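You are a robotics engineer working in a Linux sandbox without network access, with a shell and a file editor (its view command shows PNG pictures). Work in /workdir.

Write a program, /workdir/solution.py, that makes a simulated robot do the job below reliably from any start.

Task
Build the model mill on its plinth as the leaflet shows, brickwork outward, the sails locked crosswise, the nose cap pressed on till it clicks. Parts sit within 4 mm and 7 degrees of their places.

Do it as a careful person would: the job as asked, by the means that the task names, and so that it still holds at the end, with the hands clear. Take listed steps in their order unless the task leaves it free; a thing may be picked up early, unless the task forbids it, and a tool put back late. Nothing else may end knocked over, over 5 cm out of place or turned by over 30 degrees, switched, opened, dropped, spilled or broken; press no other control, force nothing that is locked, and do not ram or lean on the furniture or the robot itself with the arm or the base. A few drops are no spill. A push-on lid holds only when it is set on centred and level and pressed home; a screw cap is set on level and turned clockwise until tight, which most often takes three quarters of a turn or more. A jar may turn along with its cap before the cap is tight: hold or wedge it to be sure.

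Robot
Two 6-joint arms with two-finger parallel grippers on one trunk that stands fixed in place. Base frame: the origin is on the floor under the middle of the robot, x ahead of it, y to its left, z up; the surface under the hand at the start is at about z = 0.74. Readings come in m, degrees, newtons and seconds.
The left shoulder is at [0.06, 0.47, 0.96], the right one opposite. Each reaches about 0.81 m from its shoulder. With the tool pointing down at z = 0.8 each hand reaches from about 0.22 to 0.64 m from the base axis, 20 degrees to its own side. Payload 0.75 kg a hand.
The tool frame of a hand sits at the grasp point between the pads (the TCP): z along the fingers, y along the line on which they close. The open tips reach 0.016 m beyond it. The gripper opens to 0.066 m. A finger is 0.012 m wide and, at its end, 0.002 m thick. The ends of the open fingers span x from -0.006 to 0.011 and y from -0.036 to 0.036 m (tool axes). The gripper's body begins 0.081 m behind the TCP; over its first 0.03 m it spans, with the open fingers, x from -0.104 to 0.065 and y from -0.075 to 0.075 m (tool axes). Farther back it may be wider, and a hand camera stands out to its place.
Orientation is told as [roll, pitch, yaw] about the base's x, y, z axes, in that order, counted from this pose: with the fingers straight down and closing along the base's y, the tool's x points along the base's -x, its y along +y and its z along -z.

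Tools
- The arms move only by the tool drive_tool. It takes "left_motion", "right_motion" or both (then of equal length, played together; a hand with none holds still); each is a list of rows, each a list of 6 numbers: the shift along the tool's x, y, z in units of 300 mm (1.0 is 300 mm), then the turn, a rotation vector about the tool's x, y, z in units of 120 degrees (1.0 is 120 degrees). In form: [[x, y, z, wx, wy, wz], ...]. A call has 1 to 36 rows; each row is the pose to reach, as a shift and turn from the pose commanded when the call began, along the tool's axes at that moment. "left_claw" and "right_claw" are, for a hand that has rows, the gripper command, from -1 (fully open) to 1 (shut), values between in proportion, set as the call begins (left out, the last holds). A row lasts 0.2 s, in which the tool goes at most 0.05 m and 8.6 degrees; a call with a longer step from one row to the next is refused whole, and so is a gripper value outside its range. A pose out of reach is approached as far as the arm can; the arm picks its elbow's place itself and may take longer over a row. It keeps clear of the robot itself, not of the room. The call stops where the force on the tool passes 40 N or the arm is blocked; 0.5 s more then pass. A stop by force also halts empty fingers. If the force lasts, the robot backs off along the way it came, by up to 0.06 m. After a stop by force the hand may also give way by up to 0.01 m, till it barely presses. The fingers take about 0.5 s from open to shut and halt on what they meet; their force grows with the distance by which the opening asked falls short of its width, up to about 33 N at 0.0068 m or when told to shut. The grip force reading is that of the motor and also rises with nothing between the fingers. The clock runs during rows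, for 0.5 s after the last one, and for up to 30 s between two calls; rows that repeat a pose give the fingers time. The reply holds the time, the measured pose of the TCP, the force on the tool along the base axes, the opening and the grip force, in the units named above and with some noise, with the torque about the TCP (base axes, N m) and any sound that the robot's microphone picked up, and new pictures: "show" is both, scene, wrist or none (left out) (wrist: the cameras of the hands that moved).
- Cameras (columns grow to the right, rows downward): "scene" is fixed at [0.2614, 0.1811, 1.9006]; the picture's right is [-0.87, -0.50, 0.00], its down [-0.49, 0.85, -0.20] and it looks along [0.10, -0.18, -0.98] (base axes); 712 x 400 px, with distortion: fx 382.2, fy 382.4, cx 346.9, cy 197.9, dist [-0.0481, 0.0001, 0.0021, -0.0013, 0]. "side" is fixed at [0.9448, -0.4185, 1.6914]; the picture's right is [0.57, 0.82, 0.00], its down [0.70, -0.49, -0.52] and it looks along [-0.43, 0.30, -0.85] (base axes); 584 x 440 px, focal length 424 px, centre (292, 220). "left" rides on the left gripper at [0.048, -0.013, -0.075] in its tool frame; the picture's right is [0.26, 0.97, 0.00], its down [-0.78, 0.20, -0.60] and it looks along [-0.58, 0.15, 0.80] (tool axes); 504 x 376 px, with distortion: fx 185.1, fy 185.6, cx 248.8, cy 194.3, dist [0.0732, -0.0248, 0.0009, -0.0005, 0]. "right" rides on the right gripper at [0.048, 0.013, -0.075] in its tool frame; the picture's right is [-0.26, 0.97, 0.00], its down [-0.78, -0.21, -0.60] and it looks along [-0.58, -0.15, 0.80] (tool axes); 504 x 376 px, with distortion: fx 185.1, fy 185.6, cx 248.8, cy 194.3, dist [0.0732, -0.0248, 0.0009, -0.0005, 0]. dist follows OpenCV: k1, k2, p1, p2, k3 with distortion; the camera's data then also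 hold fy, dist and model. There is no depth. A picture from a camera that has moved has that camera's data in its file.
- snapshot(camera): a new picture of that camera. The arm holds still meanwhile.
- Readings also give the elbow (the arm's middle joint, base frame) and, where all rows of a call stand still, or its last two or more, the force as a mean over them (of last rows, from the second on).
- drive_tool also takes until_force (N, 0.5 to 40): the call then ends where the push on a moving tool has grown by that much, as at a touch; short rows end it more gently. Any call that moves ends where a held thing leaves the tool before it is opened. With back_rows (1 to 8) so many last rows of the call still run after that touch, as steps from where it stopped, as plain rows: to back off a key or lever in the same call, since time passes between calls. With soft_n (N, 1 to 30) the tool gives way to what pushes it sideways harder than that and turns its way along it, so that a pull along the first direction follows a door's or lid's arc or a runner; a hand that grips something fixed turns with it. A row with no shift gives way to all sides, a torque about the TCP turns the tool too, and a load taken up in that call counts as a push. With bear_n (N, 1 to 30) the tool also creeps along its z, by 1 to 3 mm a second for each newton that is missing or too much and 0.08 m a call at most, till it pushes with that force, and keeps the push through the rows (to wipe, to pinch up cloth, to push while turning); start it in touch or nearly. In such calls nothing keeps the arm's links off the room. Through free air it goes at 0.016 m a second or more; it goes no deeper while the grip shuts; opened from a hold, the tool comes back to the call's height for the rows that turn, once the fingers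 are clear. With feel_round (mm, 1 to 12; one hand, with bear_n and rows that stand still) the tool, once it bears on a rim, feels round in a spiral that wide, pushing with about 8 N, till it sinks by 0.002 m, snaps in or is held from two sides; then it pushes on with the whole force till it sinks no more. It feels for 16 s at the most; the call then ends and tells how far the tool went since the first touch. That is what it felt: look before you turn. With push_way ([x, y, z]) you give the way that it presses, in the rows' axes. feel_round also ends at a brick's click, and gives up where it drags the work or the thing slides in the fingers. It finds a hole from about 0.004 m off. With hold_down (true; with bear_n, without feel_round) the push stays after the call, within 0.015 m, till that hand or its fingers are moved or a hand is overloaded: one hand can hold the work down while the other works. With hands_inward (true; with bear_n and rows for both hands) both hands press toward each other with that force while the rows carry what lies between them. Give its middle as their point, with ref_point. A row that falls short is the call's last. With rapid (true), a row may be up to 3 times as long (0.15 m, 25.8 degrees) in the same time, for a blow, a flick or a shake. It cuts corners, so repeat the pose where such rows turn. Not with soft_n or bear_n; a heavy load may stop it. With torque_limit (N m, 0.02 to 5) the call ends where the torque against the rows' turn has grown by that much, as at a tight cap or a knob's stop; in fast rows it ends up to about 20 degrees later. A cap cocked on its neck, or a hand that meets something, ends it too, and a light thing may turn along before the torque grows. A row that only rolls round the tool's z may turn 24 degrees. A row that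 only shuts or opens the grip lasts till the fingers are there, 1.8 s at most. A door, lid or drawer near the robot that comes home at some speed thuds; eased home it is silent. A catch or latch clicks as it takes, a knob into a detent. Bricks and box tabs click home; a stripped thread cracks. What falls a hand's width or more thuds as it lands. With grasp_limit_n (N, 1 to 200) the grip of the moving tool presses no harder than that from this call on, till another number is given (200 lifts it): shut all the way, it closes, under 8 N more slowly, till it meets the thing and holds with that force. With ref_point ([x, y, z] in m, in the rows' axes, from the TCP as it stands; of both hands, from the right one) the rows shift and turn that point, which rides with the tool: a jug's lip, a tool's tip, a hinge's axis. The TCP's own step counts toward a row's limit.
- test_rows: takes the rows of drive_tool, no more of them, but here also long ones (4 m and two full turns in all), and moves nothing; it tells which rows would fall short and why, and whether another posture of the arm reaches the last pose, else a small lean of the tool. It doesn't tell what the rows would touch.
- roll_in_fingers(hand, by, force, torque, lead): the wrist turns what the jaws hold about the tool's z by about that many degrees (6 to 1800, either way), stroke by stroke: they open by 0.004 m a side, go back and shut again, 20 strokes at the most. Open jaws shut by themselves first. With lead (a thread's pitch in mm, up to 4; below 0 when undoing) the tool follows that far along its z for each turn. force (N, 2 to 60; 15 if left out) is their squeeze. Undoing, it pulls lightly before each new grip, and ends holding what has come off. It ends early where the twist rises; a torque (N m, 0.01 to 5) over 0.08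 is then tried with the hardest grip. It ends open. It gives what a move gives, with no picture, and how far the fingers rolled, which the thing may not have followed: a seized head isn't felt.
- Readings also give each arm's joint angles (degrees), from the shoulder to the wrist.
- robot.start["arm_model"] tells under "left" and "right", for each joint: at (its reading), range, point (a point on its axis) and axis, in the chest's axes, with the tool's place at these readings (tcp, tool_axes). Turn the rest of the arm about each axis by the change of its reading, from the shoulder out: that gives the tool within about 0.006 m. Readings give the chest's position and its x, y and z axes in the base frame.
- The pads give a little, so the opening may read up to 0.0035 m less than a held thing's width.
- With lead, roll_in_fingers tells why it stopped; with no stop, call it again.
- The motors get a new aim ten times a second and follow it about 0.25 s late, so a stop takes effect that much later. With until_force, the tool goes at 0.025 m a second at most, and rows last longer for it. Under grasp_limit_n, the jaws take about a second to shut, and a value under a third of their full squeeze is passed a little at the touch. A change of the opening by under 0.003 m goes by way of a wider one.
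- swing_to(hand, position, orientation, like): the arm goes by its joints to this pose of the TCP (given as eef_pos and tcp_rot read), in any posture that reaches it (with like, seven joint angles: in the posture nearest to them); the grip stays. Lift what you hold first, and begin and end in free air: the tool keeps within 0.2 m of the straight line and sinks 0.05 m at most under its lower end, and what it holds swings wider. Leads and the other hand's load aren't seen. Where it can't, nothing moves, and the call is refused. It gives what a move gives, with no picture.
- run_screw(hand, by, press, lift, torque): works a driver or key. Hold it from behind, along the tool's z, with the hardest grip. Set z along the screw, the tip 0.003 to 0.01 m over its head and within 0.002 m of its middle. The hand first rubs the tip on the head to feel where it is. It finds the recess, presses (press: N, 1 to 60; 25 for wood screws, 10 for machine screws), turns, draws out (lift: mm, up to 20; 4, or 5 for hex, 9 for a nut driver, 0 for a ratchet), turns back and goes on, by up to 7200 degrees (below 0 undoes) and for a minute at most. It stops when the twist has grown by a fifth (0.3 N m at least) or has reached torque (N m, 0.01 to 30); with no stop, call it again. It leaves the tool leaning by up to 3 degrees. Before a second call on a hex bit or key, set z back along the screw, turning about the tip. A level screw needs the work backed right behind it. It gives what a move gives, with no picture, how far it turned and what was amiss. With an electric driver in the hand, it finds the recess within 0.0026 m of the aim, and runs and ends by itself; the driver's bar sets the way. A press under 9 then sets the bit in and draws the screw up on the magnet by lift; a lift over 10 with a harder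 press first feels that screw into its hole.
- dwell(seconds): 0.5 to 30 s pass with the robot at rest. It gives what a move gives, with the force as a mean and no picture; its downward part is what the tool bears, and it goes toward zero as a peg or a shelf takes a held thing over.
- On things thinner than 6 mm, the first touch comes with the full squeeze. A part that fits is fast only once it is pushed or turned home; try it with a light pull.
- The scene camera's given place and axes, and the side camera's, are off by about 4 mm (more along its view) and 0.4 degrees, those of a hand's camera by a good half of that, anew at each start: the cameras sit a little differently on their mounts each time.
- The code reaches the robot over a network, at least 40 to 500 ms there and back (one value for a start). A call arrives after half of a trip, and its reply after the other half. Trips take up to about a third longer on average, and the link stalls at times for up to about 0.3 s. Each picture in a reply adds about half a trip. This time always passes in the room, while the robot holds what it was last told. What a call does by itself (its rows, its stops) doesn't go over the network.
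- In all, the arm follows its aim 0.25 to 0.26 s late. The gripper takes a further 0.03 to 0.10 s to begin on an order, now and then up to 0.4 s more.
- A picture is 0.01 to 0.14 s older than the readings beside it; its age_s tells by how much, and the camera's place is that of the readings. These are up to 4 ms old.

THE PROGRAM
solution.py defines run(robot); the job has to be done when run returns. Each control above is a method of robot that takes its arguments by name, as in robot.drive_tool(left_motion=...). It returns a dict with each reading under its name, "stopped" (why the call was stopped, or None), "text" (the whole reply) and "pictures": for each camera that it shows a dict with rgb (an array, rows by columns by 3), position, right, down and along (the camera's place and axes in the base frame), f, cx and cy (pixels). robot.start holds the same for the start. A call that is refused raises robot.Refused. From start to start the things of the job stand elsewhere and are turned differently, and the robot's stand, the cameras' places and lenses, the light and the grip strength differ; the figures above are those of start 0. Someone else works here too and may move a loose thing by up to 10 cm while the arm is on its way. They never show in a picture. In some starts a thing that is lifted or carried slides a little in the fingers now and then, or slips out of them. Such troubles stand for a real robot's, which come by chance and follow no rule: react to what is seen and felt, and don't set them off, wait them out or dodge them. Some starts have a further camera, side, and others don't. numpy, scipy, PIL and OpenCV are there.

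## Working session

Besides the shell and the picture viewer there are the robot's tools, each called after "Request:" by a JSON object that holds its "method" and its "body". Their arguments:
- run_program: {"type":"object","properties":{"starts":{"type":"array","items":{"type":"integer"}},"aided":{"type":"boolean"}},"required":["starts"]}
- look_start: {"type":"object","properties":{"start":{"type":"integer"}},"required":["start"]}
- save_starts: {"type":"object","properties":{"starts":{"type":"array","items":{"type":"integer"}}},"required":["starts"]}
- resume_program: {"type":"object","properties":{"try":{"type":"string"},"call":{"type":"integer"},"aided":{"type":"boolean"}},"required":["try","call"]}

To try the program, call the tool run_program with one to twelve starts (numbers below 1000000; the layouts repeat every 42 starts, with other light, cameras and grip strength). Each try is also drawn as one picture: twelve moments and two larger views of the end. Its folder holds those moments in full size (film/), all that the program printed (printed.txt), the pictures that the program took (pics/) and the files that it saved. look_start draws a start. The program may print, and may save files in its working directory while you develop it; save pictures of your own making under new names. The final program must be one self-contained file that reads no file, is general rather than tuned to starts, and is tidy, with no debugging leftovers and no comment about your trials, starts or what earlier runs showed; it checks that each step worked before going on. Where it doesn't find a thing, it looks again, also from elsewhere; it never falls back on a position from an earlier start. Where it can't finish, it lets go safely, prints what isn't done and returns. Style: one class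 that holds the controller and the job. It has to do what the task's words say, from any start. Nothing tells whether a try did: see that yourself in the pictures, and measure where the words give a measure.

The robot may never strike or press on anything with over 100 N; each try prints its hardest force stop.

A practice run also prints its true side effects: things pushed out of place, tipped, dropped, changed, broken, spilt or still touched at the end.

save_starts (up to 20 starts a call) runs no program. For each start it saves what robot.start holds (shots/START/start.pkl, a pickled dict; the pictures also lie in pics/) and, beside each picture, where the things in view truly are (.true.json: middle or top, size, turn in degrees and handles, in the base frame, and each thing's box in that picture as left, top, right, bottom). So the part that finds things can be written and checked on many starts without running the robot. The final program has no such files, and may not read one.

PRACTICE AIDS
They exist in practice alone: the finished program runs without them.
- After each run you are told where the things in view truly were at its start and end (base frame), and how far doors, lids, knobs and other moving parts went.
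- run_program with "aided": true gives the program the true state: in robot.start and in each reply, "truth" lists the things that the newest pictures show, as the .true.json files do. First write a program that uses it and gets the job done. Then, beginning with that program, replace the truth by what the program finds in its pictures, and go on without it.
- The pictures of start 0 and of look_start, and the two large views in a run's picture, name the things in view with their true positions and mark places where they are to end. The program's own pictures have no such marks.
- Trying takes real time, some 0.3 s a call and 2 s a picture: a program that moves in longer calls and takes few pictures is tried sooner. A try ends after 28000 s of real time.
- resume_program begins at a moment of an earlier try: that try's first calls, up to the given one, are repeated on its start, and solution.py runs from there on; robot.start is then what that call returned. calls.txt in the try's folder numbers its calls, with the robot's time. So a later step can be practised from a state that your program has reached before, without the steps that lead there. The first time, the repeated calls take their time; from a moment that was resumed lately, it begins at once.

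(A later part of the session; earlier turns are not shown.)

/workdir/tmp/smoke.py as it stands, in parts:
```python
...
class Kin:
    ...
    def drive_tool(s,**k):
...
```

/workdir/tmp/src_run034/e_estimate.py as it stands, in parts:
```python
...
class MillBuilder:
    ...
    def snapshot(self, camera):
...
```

```bash
cd /workdir && python3 - <<'E'
import cv2,numpy as np
d='runs/034_start9463/pics/'
ims=[]
for n in (96,100,105,111,115,119,122,124):
    im=cv2.imread(d+f'{n:03d}_right.png')[80:230,170:330]
    im=cv2.resize(np.clip(im*1.6,0,255).astype(np.uint8),None,fx=2.6,fy=2.6,interpolation=cv2.INTER_CUBIC);cv2.putText(im,str(n),(5,22),0,0.8,(0,255,255),2);ims.append(im)
cv2.imwrite('tmp/a.png',np.vstack([np.hstack(ims[:4]),np.hstack(ims[4:])]))
import json
for n in (96,100,105,119,122,124):
    j=json.load(open(d+f'{n:03d}_right.json'));R=np.array([j['right'],j['down'],j['along']]).T
    C=np.array([[-0.26,0.97,0],[-0.78,-0.21,-0.60],[-0.58,-0.15,0.80]]).T
    T=R@np.linalg.inv(C);p=np.array(j['position'])-T@[.048,.013,-.075]+T@[.0035,0,.013]
    print(n,p.round(4),'z',T[:,2].round(2),'y',T[:,1].round(2))
E
```

```text
96 [ 0.6392 -0.057   0.8129] z [ 0.53  0.48 -0.7 ] y [-0.01 -0.82 -0.57]
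100 [ 0.6463 -0.047   0.7976] z [ 0.53  0.48 -0.7 ] y [-0.01 -0.82 -0.57]
105 [ 0.6554 -0.0383  0.7846] z [ 0.53  0.49 -0.69] y [-0.01 -0.82 -0.57]
119 [ 0.63   -0.0506  0.8076] z [ 0.69  0.3  -0.66] y [-0.22  0.95  0.21]
122 [ 0.6429 -0.0472  0.7957] z [ 0.69  0.3  -0.66] y [-0.21  0.95  0.22]
124 [ 0.6544 -0.0448  0.7837] z [ 0.69  0.29 -0.67] y [-0.21  0.95  0.21]
```

View /workdir/tmp/a.png

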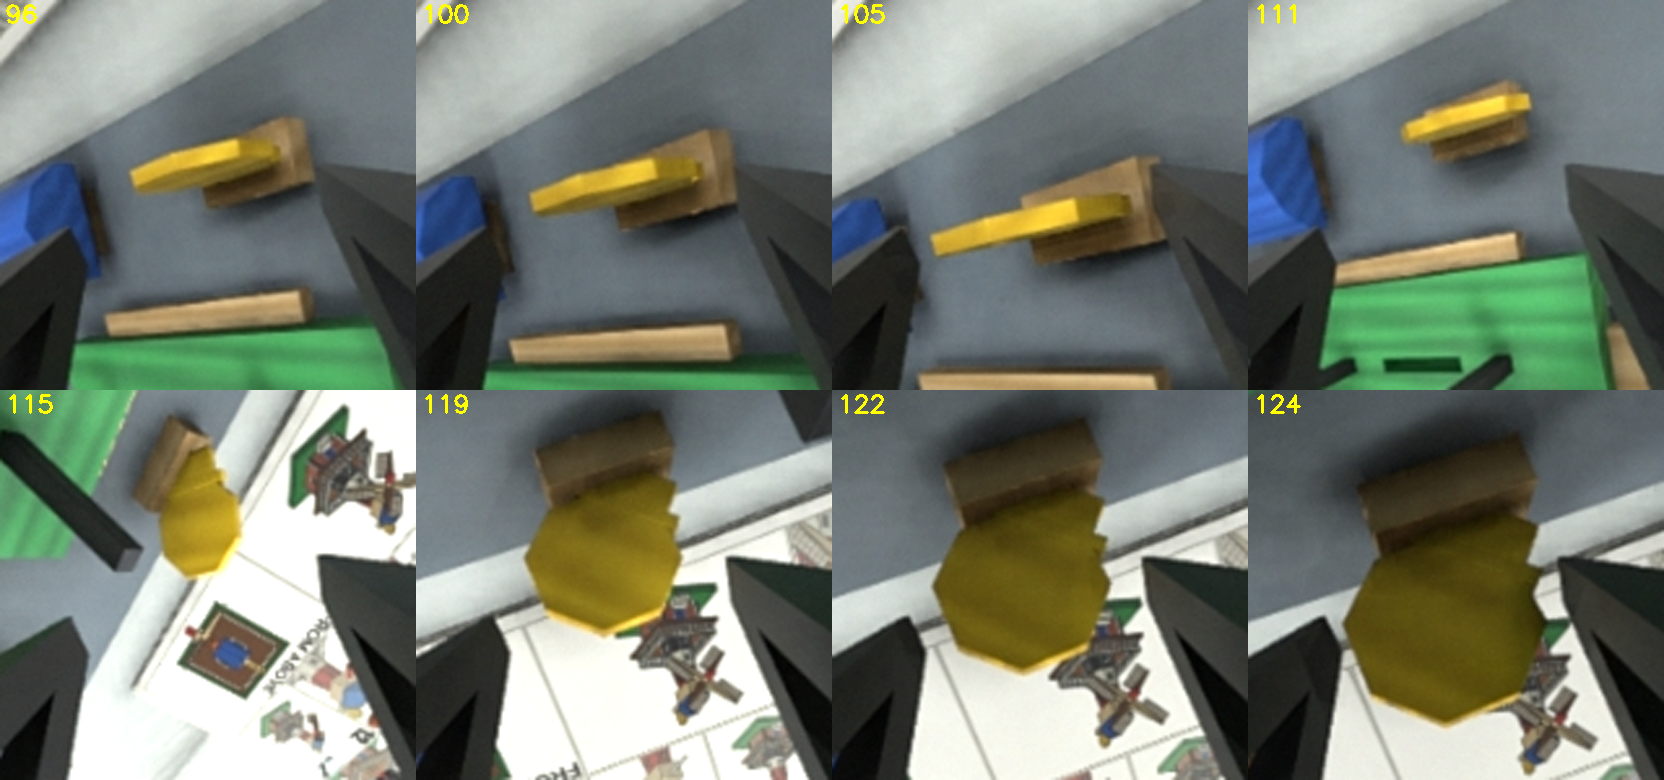

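```bash
cd /workdir && cp solution.py tmp/final034.py && cat > solution.py <<'E'
def run(robot):
    z=[[0.0]*6]
    r=robot.drive_tool(right_motion=z,right_claw=1.0,grasp_limit_n=200)
    print(r['time'],r['right_finger_gap'],r['right_finger_force'],r['right_eef_pos'],r['right_tcp_rot'],r['stopped'])
    robot.snapshot(camera='right')
    r=robot.drive_tool(right_motion=z)
    print(r['time'],r['right_finger_gap'],r['right_finger_force'],r['right_eef_pos'],r['right_tcp_rot'],r['stopped'])
    r=robot.drive_tool(right_motion=z,right_claw=-0.6)
    print(r['time'],r['right_finger_gap'],r['right_finger_force'],r['right_eef_pos'],r['right_tcp_rot'],r['stopped'])
    robot.snapshot(camera='right')
E
```

```text
(no output)
```

Request:
{"method": "resume_program", "body": {"try": "034_start9463", "call": 86}}

```text
start 9463: the program ran to its end; ended at 197 s after 5 calls; force stops 0; side effects: none; picture: runs/035_start9463/film.png
truly, at the start (base frame, m): door wall middle [0.42, 0.265, 0.782], turned -30.0 degrees; window wall middle [0.42, 0.165, 0.782], turned -30.0 degrees; window wall middle [0.42, 0.215, 0.782], turned -30.0 degrees; window wall middle [0.42, 0.315, 0.782], turned -30.0 degrees; doorstep block middle [0.449, 0.402, 0.763], turned -5.0 degrees; gallery deck middle [0.629, 0.323, 0.768], turned -128.0 degrees; gallery railing middle [0.43, -0.255, 0.768], turned 0.0 degrees; gallery railing middle [0.43, -0.3, 0.768], turned 0.0 degrees; gallery railing middle [0.43, -0.345, 0.768], turned 0.0 degrees; gallery railing middle [0.43, -0.39, 0.768], turned 0.0 degrees; wide storey middle [0.64, 0.16, 0.778], turned -90.0 degrees; medium storey middle [0.39, -0.018, 0.778], turned 38.0 degrees; narrow storey middle [0.441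, 0.457, 0.767], turned 170.0 degrees; mill head middle [0.559, -0.15, 0.767], turned -90.0 degrees; mill roof middle [0.66, 0.06, 0.771], turned 0.0 degrees; mill fantail middle [0.66, -0.045, 0.775], turned -90.0 degrees
truly, at the end (base frame, m): door wall middle [0.42, 0.265, 0.782], turned -30.0 degrees; window wall middle [0.42, 0.165, 0.782], turned -30.0 degrees; window wall middle [0.42, 0.215, 0.782], turned -30.0 degrees; window wall middle [0.42, 0.315, 0.782], turned -30.0 degrees; doorstep block middle [0.449, 0.402, 0.763], turned -5.0 degrees; gallery deck middle [0.629, 0.323, 0.768], turned -128.0 degrees; gallery railing middle [0.43, -0.255, 0.768], turned 0.0 degrees; gallery railing middle [0.43, -0.3, 0.768], turned 0.0 degrees; gallery railing middle [0.43, -0.345, 0.768], turned 0.0 degrees; gallery railing middle [0.43, -0.39, 0.768], turned 0.0 degrees; wide storey middle [0.64, 0.16, 0.778], turned -90.0 degrees; medium storey middle [0.39, -0.018, 0.778], turned 38.0 degrees; narrow storey middle [0.441, 0.457, 0.767], turned 170.0 degrees; mill head middle [0.559, -0.15, 0.767], turned -90.0 degrees; mill roof middle [0.66, 0.06, 0.771], turned 0.0 degrees; mill fantail middle [0.66, -0.045, 0.775], turned -90.0 degrees
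193.9 0.0382 27.2 [0.648, -0.0454, 0.7943] [-39.5, 25.5, 159.3] None
195.1 0.0382 27.4 [0.648, -0.0454, 0.7944] [-39.5, 25.5, 159.3] None
196.4 0.0532 0.2 [0.6474, -0.0451, 0.794] [-39.5, 25.2, 159.5] None
```

```bash
cd /workdir && cat > solution.py <<'E'
def run(robot):
    z=[[0.0]*6]
    r=robot.start
    print(r['time'],r['right_finger_gap'],r['right_finger_force'],r['right_eef_pos'],r['right_tcp_rot'],r['stopped'])
    robot.snapshot(camera='right')
    r=robot.drive_tool(right_motion=z)
    print(r['time'],r['right_finger_gap'],r['right_finger_force'],r['right_eef_pos'],r['right_tcp_rot'],r['stopped'])
    r=robot.drive_tool(right_motion=z,right_claw=-0.6)
    print(r['time'],r['right_finger_gap'],r['right_finger_force'],r['right_eef_pos'],r['right_tcp_rot'],r['stopped'])
    robot.snapshot(camera='right')
E
```

```text
(no output)
```

Request:
{"method": "resume_program", "body": {"try": "034_start9463", "call": 87}}

```text
start 9463: the program ran to its end; ended at 197 s after 4 calls; force stops 0; side effects: tm fantail is still touched; picture: runs/036_start9463/film.png
truly, at the start (base frame, m): door wall middle [0.42, 0.265, 0.782], turned -30.0 degrees; window wall middle [0.42, 0.165, 0.782], turned -30.0 degrees; window wall middle [0.42, 0.215, 0.782], turned -30.0 degrees; window wall middle [0.42, 0.315, 0.782], turned -30.0 degrees; doorstep block middle [0.449, 0.402, 0.763], turned -5.0 degrees; gallery deck middle [0.629, 0.323, 0.768], turned -128.0 degrees; gallery railing middle [0.43, -0.255, 0.768], turned 0.0 degrees; gallery railing middle [0.43, -0.3, 0.768], turned 0.0 degrees; gallery railing middle [0.43, -0.345, 0.768], turned 0.0 degrees; gallery railing middle [0.43, -0.39, 0.768], turned 0.0 degrees; wide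 storey middle [0.64, 0.16, 0.778], turned -90.0 degrees; medium storey middle [0.39, -0.018, 0.778], turned 38.0 degrees; narrow storey middle [0.441, 0.457, 0.767], turned 170.0 degrees; mill head middle [0.559, -0.15, 0.767], turned -90.0 degrees; mill roof middle [0.66, 0.06, 0.771], turned 0.0 degrees; mill fantail middle [0.66, -0.045, 0.775], turned -90.0 degrees
truly, at the end (base frame, m): door wall middle [0.42, 0.265, 0.782], turned -30.0 degrees; window wall middle [0.42, 0.165, 0.782], turned -30.0 degrees; window wall middle [0.42, 0.215, 0.782], turned -30.0 degrees; window wall middle [0.42, 0.315, 0.782], turned -30.0 degrees; doorstep block middle [0.449, 0.402, 0.763], turned -5.0 degrees; gallery deck middle [0.629, 0.323, 0.768], turned -128.0 degrees; gallery railing middle [0.43, -0.255, 0.768], turned 0.0 degrees; gallery railing middle [0.43, -0.3, 0.768], turned 0.0 degrees; gallery railing middle [0.43, -0.345, 0.768], turned 0.0 degrees; gallery railing middle [0.43, -0.39, 0.768], turned 0.0 degrees; wide storey middle [0.64, 0.16, 0.778], turned -90.0 degrees; medium storey middle [0.39, -0.018, 0.778], turned 38.0 degrees; narrow storey middle [0.441, 0.457, 0.767], turned 170.0 degrees; mill head middle [0.559, -0.15, 0.767], turned -90.0 degrees; mill roof middle [0.66, 0.06, 0.771], turned 0.0 degrees; mill fantail middle [0.66, -0.051, 0.778], turned -94.0 degrees
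194.0 0.0347 27.3 [0.6482, -0.0454, 0.7936] [-39.5, 25.5, 159.4] None
195.2 0.0347 26.9 [0.6481, -0.0453, 0.7937] [-39.5, 25.5, 159.4] None
196.3 0.0527 0.1 [0.6477, -0.0454, 0.7934] [-39.4, 25.4, 159.4] None
```

```bash
cd /workdir && cp tmp/final034.py solution.py && python3 - <<'E'
import cv2,numpy as np,glob
ims=[]
for f in sorted(glob.glob('runs/035_start9463/pics/*right.png'))[-2:]+sorted(glob.glob('runs/036_start9463/pics/*right.png'))[-2:]:
    im=cv2.imread(f)[80:230,170:330]
    im=cv2.resize(np.clip(im*1.6,0,255).astype(np.uint8),None,fx=2.6,fy=2.6,interpolation=cv2.INTER_CUBIC);cv2.putText(im,f[5:8]+f[-14:-10],(5,22),0,0.8,(0,255,255),2);ims.append(im)
cv2.imwrite('tmp/a.png',np.hstack(ims))
E
cat ed.py; grep -h "took gap" runs/02[2-9]*/log.txt | wc -l; for f in runs/02[2-9]*/log.txt; do awk '/ take (left|right) /{for(i=1;i<=NF;i++) if($i=="w") w=$(i+1)} / took gap/{for(i=1;i<=NF;i++) if($i=="gap") g=$(i+1); if($0 ~ /\]$/) printf "%s %.0f\n", w, g-w}' $f; done | sort -n | uniq -c | awk '{printf "%s:%s(%s) ", $2,$3,$1}'; grep -h -B1 "TROUBLE the fingers missed" runs/02[2-9]*/log.txt | grep took | cut -c1-80
```

```text
import glob
def sub(a,b,f=None):
    F=[g for g in ([f] if f else sorted(glob.glob('/workdir/src/*.py'))) if a in open(g).read()]
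    assert len(F)==1,(F,a)
    s=open(F[0]).read();assert s.count(a)==1,(s.count(a),a);open(F[0],'w').write(s.replace(a,b))
def method(name,new):
    import re
    for g in glob.glob('/workdir/src/*.py'):
        s=open(g).read();m=re.search(r'^( *)(@staticmethod\n *)?def '+name+r'\(.*\n(\1 .*\n|\n(?=\n*\1 ))*',s,re.M)
        if m:open(g,'w').write(s[:m.start()]+new.strip('\n')+'\n'+s[m.end():] if new.strip() else s[:m.start()]+s[m.end():].lstrip('\n'));return
    raise KeyError(name)
1241
4:-0(7) 4:-1(269) 4:-2(1) 4:0(5) 4:1(1) 4:3(2) 4:4(1) 6:-0(1) 6:-1(222) 6:-2(4) 6:0(8) 6:1(3) 8:-0(1) 8:-1(1) 10:-1(1) 12:-1(3) 16:-0(21) 16:-1(80) 16:-2(33) 16:1(2) 18:-1(35) 18:-2(12) 24:-0(6) 24:-1(168) 24:-2(10) 28:-1(4) 32:-0(6) 32:-1(57) 34:0(1) 37:-0(2) 37:-1(19) 37:-2(2) 37:0(1) 40:-0(22) 40:-1(15) 40:-2(33) 40:-3(5) 40:-4(14) 40:0(17) 40:1(6) 43:-1(8) 46:-0(2) 46:-1(25) 46:-2(2) 46:0(6) 46:1(1) 49:-0(7) 49:0(1) 54:-0(5) 54:-1(9) 54:0(3) 54:1(8) 54:3(1) [81 t150 c64]  took gap 19.0 19.0 
[103 t183 c67]  took gap 15.0 15.0 
[119 t215 c71]  took gap 14.5 14.5 
[82 t165 c47]  took gap 14.0 14.0 
[98 t198 c50]  took gap 15.0 15.0 
[115 t228 c54]  took gap 15.1 15.1 
[94 t205 c74]  took gap 14.0 14.0 
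[148 t313 c82]  took gap 13.8 13.8 
[82 t175 c61]  took gap 12.9 12.9 
[97 t209 c64]  took gap 14.7 14.7 
[115 t247 c67]  took gap 13.7 13.7 
[102 t226 c108]  took gap 15.0 15.0 
[118 t256 c111]  took gap 16.3 16.3 
[135 t288 c115]  took gap 15.7 15.7 
[116 t218 c73]  took gap 0.2 0.2 
[804 t1313 c157]  took gap 0.0 0.0 
[110 t219 c67]  took gap 39.3 39.3 
[132 t273 c82]  took gap 0.1 0.1 
[809 t1364 c152]  took gap 0.0 0.0 
[910 t1538 c215]  took gap 0.0 0.0 
[931 t1572 c218]  took gap 0.0 0.0 
[961 t1634 c226]  took gap 0.1 0.1 
[989 t1682 c235]  took gap 0.0 0.0 
[1027 t1776 c253]  took gap 13.7 13.7 
```

View /workdir/tmp/a.png

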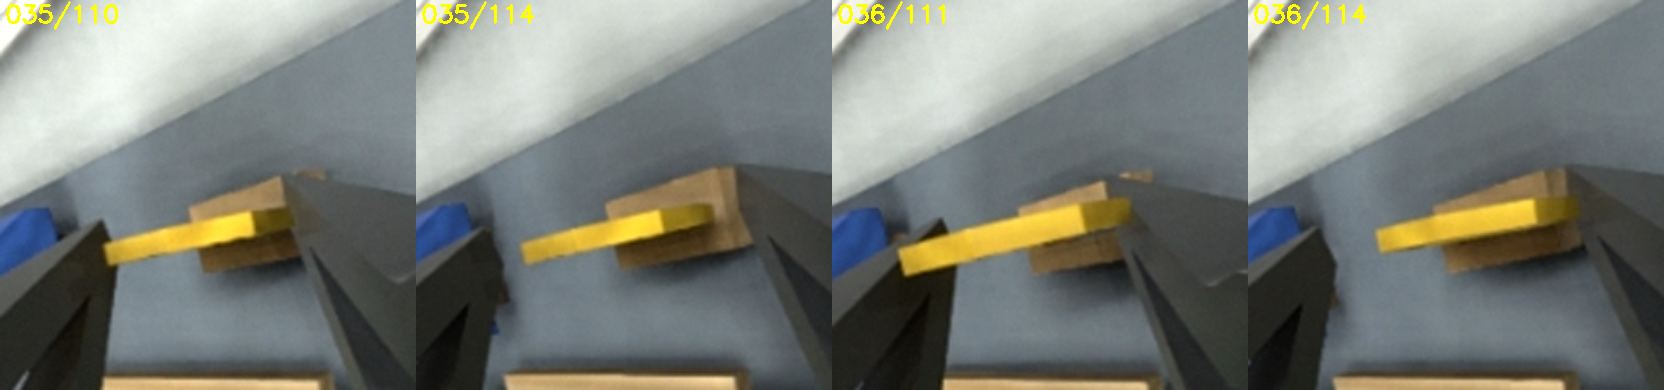

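```bash
cd /workdir && cat ed.py && cat src/i_handling.py
```

```text
import glob
def sub(a,b,f=None):
    F=[g for g in ([f] if f else sorted(glob.glob('/workdir/src/*.py'))) if a in open(g).read()]
    assert len(F)==1,(F,a)
    s=open(F[0]).read();assert s.count(a)==1,(s.count(a),a);open(F[0],'w').write(s.replace(a,b))
def method(name,new):
    import re
    for g in glob.glob('/workdir/src/*.py'):
        s=open(g).read();m=re.search(r'^( *)(@staticmethod\n *)?def '+name+r'\(.*\n(\1 .*\n|\n(?=\n*\1 ))*',s,re.M)
        if m:open(g,'w').write(s[:m.start()]+new.strip('\n')+'\n'+s[m.end():] if new.strip() else s[:m.start()]+s[m.end():].lstrip('\n'));return
    raise KeyError(name)
    # ------------------------------------------------------------ handling

    def relabel(self, thing, likeness):
        """Takes a like-looking turn of the thing for its pose."""
        self.redefine(thing, thing.value @ likeness, adjoint(inverse(likeness)) @ self.rates(thing))

    def relabel_for(self, step, thing):
        """Takes the like-looking turn that is nearest to the step's seat."""
        seat, frame = self.seat(step), self.where(thing)
        self.relabel(thing, min(thing.model.likenesses, key=lambda likeness: apart(seat, frame @ likeness)[1]))

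    def make_room(self, arm, tools):
        """Sends the other arm home if it is near where this one is to work; gives the balls of that space."""
        other = self.other(arm)
        space = self.arm_balls(arm, self.postures(arm, np.array(tools)), WIDEST, self.load_balls(arm)).reshape(-1, 4)
        if not least_gap(self.body(other), space) > 20 * MM:
            self.go_home(other)
        return space

    def inspect(self, thing):
        """Looks at a loose part from two sides and works out anew how it lies; its holders and seats are the likeliest."""
        spot, views, seen_from = self.middle(thing), [], np.zeros(3)
        distances = np.array([0.06, 0.1, 0.15]) + thing.model.radius
        painted = thing.value[:3, :3] @ thing.model.patches[0][0][1] if thing.model.patches else np.zeros(3)

        def dislike(ways):
            return 8 * (ways[:, 2] - 0.75) ** 2 + 6 * (ways @ seen_from) ** 2 - 2 * np.abs(ways @ painted)

        for arm in sorted(self.arms * 2, key=lambda arm: np.linalg.norm(arm.shoulder - spot)):
            if len(views) < 2 and self.face(arm, spot, distances, dislike):
                views.append(self.look(arm.camera))
                seen_from = unit(views[-1].pose[:3, 3] - spot)
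        if views:
            homes = [self.mat.value @ holder for holder in thing.holders] + [self.seat(step) for step in self.open_steps(thing)]
            homes = [home for home in homes if np.linalg.norm(carry(home, thing.model.centre) - spot) < 20 * MM]
            at_home = [self.judge(thing, home, spread(1, 1.5), views) for home in homes]
            choices = [(score + 0.1, frame) for score, frame in at_home]
            choices += [self.judge(thing, thing.value, spread(2, 4), views), self.identify(thing, spot, views)]
            score, frame = max(choices, key=lambda choice: choice[0])
            self.inspected = score, views, thing.value  # DEV
            rejections = sum(np.linalg.norm(spot - old) < 15 * MM for old in thing.false_spots)
            if score < SURE + 0.05 - 0.06 * min(rejections + 2 * self.threaded(thing), 2):
                thing.known = False
                thing.false_spots.append(spot)
                raise Trouble(f"the {thing.name} is not where it was seen")
            self.put(thing, frame, spread(1.5, 2))
            self.study_again(views, thing)

    def locate(self, thing):
        """Makes sure where a loose part is and how it lies; if it is not where it was seen, it is searched for."""
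        for _ in range(3):
            if not thing.known:
                self.search(thing)
            with contextlib.suppress(Trouble):
                return self.inspect(thing)
        raise Trouble(f"the {thing.name} was not found")

    def close_on(self, arm, thing, tool, width, squeeze=FULL_SQUEEZE):
        """Brings the open hand to a pose on a thing, guided by its camera, and shuts it."""
        def goal(back):
            return self.where(thing) @ tool @ pose(-Z * back)

        arm.width = width
        if not thing.holder and thing not in self.built.values():
            self.make_room(arm, [goal(0), goal(STANDOFF)])
        self.set_gap(arm, opening(width))
        self.travel(arm, self.postures(arm, goal(STANDOFF)))
        arm.way_back, planned = arm.tool, goal(0)
        for back, within in ((STANDOFF / 2, 2 * MM), (0, 2 * MM), (0, 1.2 * MM)):
            score = self.look(arm.camera, thing).scores.get(thing, 1)
            if back and score < (DOUBTFUL if thing.holder else SURE - 0.05) or apart(planned, goal(0))[0] > 8 * MM:
                thing.doubts += 1
                raise Trouble(f"the {thing.name} is not where the hand is")
            self.settle(arm, goal(back), within)
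        self.set_gap(arm, 0, grasp_limit_n=squeeze)
        self.gripped = arm.gap  # DEV
        if not max(width - 5 * MM, EMPTY_GAP) < arm.gap < width + 8 * MM:
            thing.doubts += 1
            raise Trouble(f"the fingers missed the {thing.name}")

    def take(self, arm, thing, grasp):
        """Takes a thing from where it lies, or from the other hand."""
        tool, width, slant = grasp
        giver, way_out = thing.holder, self.way_out(thing)
        may_jam = slant and width < THIN and self.in_holder(thing)
        self.close_on(arm, thing, tool, width, 5 + 2 * self.failures if may_jam else FULL_SQUEEZE)
        self.hand_to(thing, arm)
        arm.way_back = None
        if giver:
            self.let_go(giver)
        else:
            self.draw_out(arm, way_out, may_jam)
        if may_jam:
            self.set_gap(arm, 0, grasp_limit_n=FULL_SQUEEZE)
        self.take_stock(arm, slant)

    def draw_out(self, arm, way, may_jam):
        """Frees the held thing. If it does not follow a light pull, it is worked loose, or failing that let go."""
        start, thing = arm.tool, arm.load
        for vigour in (0, 0.7, 1, 1)[bool(may_jam):] if self.in_holder(thing) else ():
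            lengths = np.linspace((arm.tool - start)[2, 3] + MM, 14 * MM, 3 + int(24 * vigour))
            self.rub(arm, np.array([shifted(start, Z * length) for length in lengths]), Z, vigour, pull=2.5 * Z * vigour)
            self.say("  drawn", vigour, (arm.tool - start)[:3, 3] / MM)  # DEV
            if (arm.tool - start)[2, 3] > 11.5 * MM:
                break
        else:
            if self.in_holder(thing):
                self.let_go(arm)
                raise Trouble(f"the {thing.name} sticks in its holder")
        self.glide(arm, shifted(start, way), 6 * MM)
        self.unsettle_mat(0.7)

    def take_stock(self, arm, slant):
        """Finds how the thing sits in the fingers, which centre it and may have turned it square."""
        thing, view = arm.load, self.snapshot(arm.camera)
        self.unsettle(thing, spread(1.2, (2 + abs(slant) / DEG / 4, 3, 2)) / SLIDING)
        if slant:
            pivot = pose(PINCH - Z * arm.width * abs(np.sin(slant)) / 2)
            guesses = [pivot @ pose(turn=X * slant * share) @ inverse(pivot) @ thing.value for share in (0, 0.5, 1)]
            thing.value = max(guesses, key=lambda guess: self.judge(thing, arm.tool @ guess, spread(2, 4), [view])[0])
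        self.study(view, thing)

    def check_grip(self, thing, own, side):
        """If the picture from its own hand or that from the side does not bear out how a part is held, that is worked
        out anew from both: it may sit askew, or have swung round in the fingers."""
        def best_of(guesses, views, slack):
            strays = self.straying(thing, slack)
            fits = [align(thing.model, [self.sight(view, thing.holder.tool @ guess, thing) for view in views],
                          strays @ strays.T, self.random) for guess in guesses]
            return max(((fit.score, guess @ fit.move) for fit, guess in zip(fits, guesses)), key=lambda choice: choice[0])

        if min(own.scores.get(thing, 1), side.scores.get(thing, 1)) < SURE + 0.1:
            own.pose = self.where(own.camera)
            _, guess = best_of([swung(turn) @ thing.value for turn in range(-40, 41, 8)], [side], spread(3, 4))
            _, guess = best_of([guess @ place(x) for x in range(-24, 25, 6)], [side], spread(3, 4))
            score, value = best_of([guess, thing.value] * 3, [own, side], spread(1.5, 3) / SLIDING)
            self.checked = score, best_of([thing.value], [own, side], spread(0.5, 1))[0], value  # DEV
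            leap = np.linalg.norm(carry(value - thing.value, thing.model.corners), axis=1).max()
            if score > max(best_of([thing.value], [own, side], spread(0.5, 1))[0], SURE - 0.1) + 0.02 + leap / (400 * MM):
                self.redefine(thing, value, 0 * self.rates(thing))
                self.unsettle(thing, spread(0.7, 1.5) / SLIDING)
                for view in (side, own):
                    view.pose = self.where(view.camera)
                    view.scores[thing] = self.track(view, thing, needed=DOUBTFUL).score

    def let_go(self, arm):
        """Eases off, opens the fingers and draws the hand back."""
        self.follow(arm, [arm.joints])
        if arm.load:
            self.hand_to(arm.load, None)
        arm.way_back = arm.tool @ pose(-Z * STANDOFF)
        self.back_off(arm)

    def back_off(self, arm):
        """Goes back the way the hand came, as far as that is within reach."""
        if not arm.load:
            self.set_gap(arm, opening(arm.width))
        twist, arm.way_back = twist_between(arm.tool, arm.way_back), None
        postures = self.postures(arm, np.array([nudged(arm.tool, twist * share) for share in np.linspace(0, 1, 6)[1:]]))
        self.follow(arm, [*postures[np.isfinite(postures).all(1)]] or [arm.joints])

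    def look_on(self, arm, point, dislike, size, space=None):
        """Turns the camera of a free hand on what the other hand holds, or is about to seat."""
        self.set_gap(arm, WIDEST)
        return self.face(arm, point, np.array([0.07, 0.1, 0.15]) + min(size, 50 * MM), dislike, space)

    @staticmethod
    def off_broadside(thing, ways):
        """The cost of looking at a held thing from these directions rather than at its broad side."""
        return 8 * (ways[:, 2] - 0.4) ** 2 - 4 * np.abs(ways @ thing.holder.tool[:3, 1])

    def change_grasp(self, thing, frame, taking):
        """Hands the thing over at the given pose, or else lays it down there."""
        arm, other = thing.holder, self.other(thing.holder)
        goal = frame @ inverse(thing.value)
        self.go_home(other)
        self.travel(arm, self.postures(arm, goal if taking else shifted(goal, Z * LIFT)))
        view = self.look(arm.camera, thing)
        if taking:
            if self.look_on(other, self.middle(thing), lambda ways: self.off_broadside(thing, ways), thing.model.radius):
                self.unsettle(thing, SLACKS[1])
                self.check_grip(thing, view, self.look(other.camera, thing))
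            self.take(other, thing, taking)
        else:
            arm.way_back = arm.tool
            self.glide(arm, frame @ inverse(thing.value), 6 * MM)
            self.let_go(arm)
            self.put(thing, come_to_rest(thing.model, frame, lambda points: self.ground(points, thing)), spread(3, 5))

    def in_holder(self, thing):
        spots = [carry(self.mat.value @ holder, thing.model.centre) for holder in thing.holders]
        return any(np.linalg.norm(spot - self.middle(thing)) < 5 * MM for spot in spots)

    def loose_parts(self, step):
        return [thing for thing in self.parts if thing.model is step.model and thing not in self.built.values()]

    def pick_up(self, step, parking=False):
        """Takes up one of the parts that suit the step, a stray one first."""
        things = self.loose_parts(step)
        for thing in things:
            if thing.doubts or not (thing.known and self.in_holder(thing)):
                self.locate(thing)
        strays = [thing for thing in things if not self.in_holder(thing)]
        _, thing, arm, grasp = self.choose_pick(step, strays or things, parking)
        if not thing:
            raise Trouble(f"no grasp was found for the {step.name}")
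        self.take(arm, thing, grasp)
        return thing

    def fetch(self, step):
        """Gets the step's part into a hand that can seat it; a grasp with which that has failed counts for less."""
        for _ in range(8):
            thing = self.arms[0].load or self.arms[1].load or self.pick_up(step)
            arm = thing.holder
            if self.threaded(thing):
                self.relabel_for(step, thing)
                return thing
            costs = self.seating_costs(arm, step, thing, inverse(thing.value)[None], arm.width) + 4 * arm.wear
            change = self.choose_change(step, thing) if costs.min() > PASSING + 2 else (np.inf,)
            if change[0] + 1 < costs.min():
                self.change_grasp(thing, *change[1:])
            elif np.isfinite(costs.min()):
                self.relabel(thing, inverse(step.model.likenesses[costs.argmin()]))
                return thing
            else:
                break
        raise Trouble(f"the {step.name} cannot be seated as it is held")

    def park(self, thing):
        """Lays a held part down where it can be had when its turn comes."""
        step = self.steps[self.parts.index(thing)]
        with self.with_mill_before(step):
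            _, frame, _ = self.choose_change(step, thing, parking=True)
        if frame is None:
            raise Trouble(f"there is no room for the {thing.name}")
        self.change_grasp(thing, frame, None)

    def look_ahead(self, step):
        """Checks on the loose parts that are lost or in doubt, and moves those that the mill would hem in."""
        for arm in self.arms:
            if arm.load and arm.load.model is step.model:
                return
            if arm.load:
                self.park(arm.load)
        for later, thing in zip(self.steps, self.parts):
            if thing not in self.built.values() and (thing.doubts > 2 if thing.known else thing.moves_left):
                thing.moves_left -= not thing.known
                self.locate(thing)
            if thing.known and thing.moves_left and self.steps.index(later) > self.steps.index(step):
                at_first, at_its_turn = self.taking_costs(later, thing)
                if at_its_turn < max(6, at_first + 4):
                    thing.moves_left = 0
                elif np.isinf(at_first) or self.choose_pick(later, [thing], parking=True)[1]:
                    thing.moves_left -= 1
                    self.park(self.pick_up(later, parking=True))
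```

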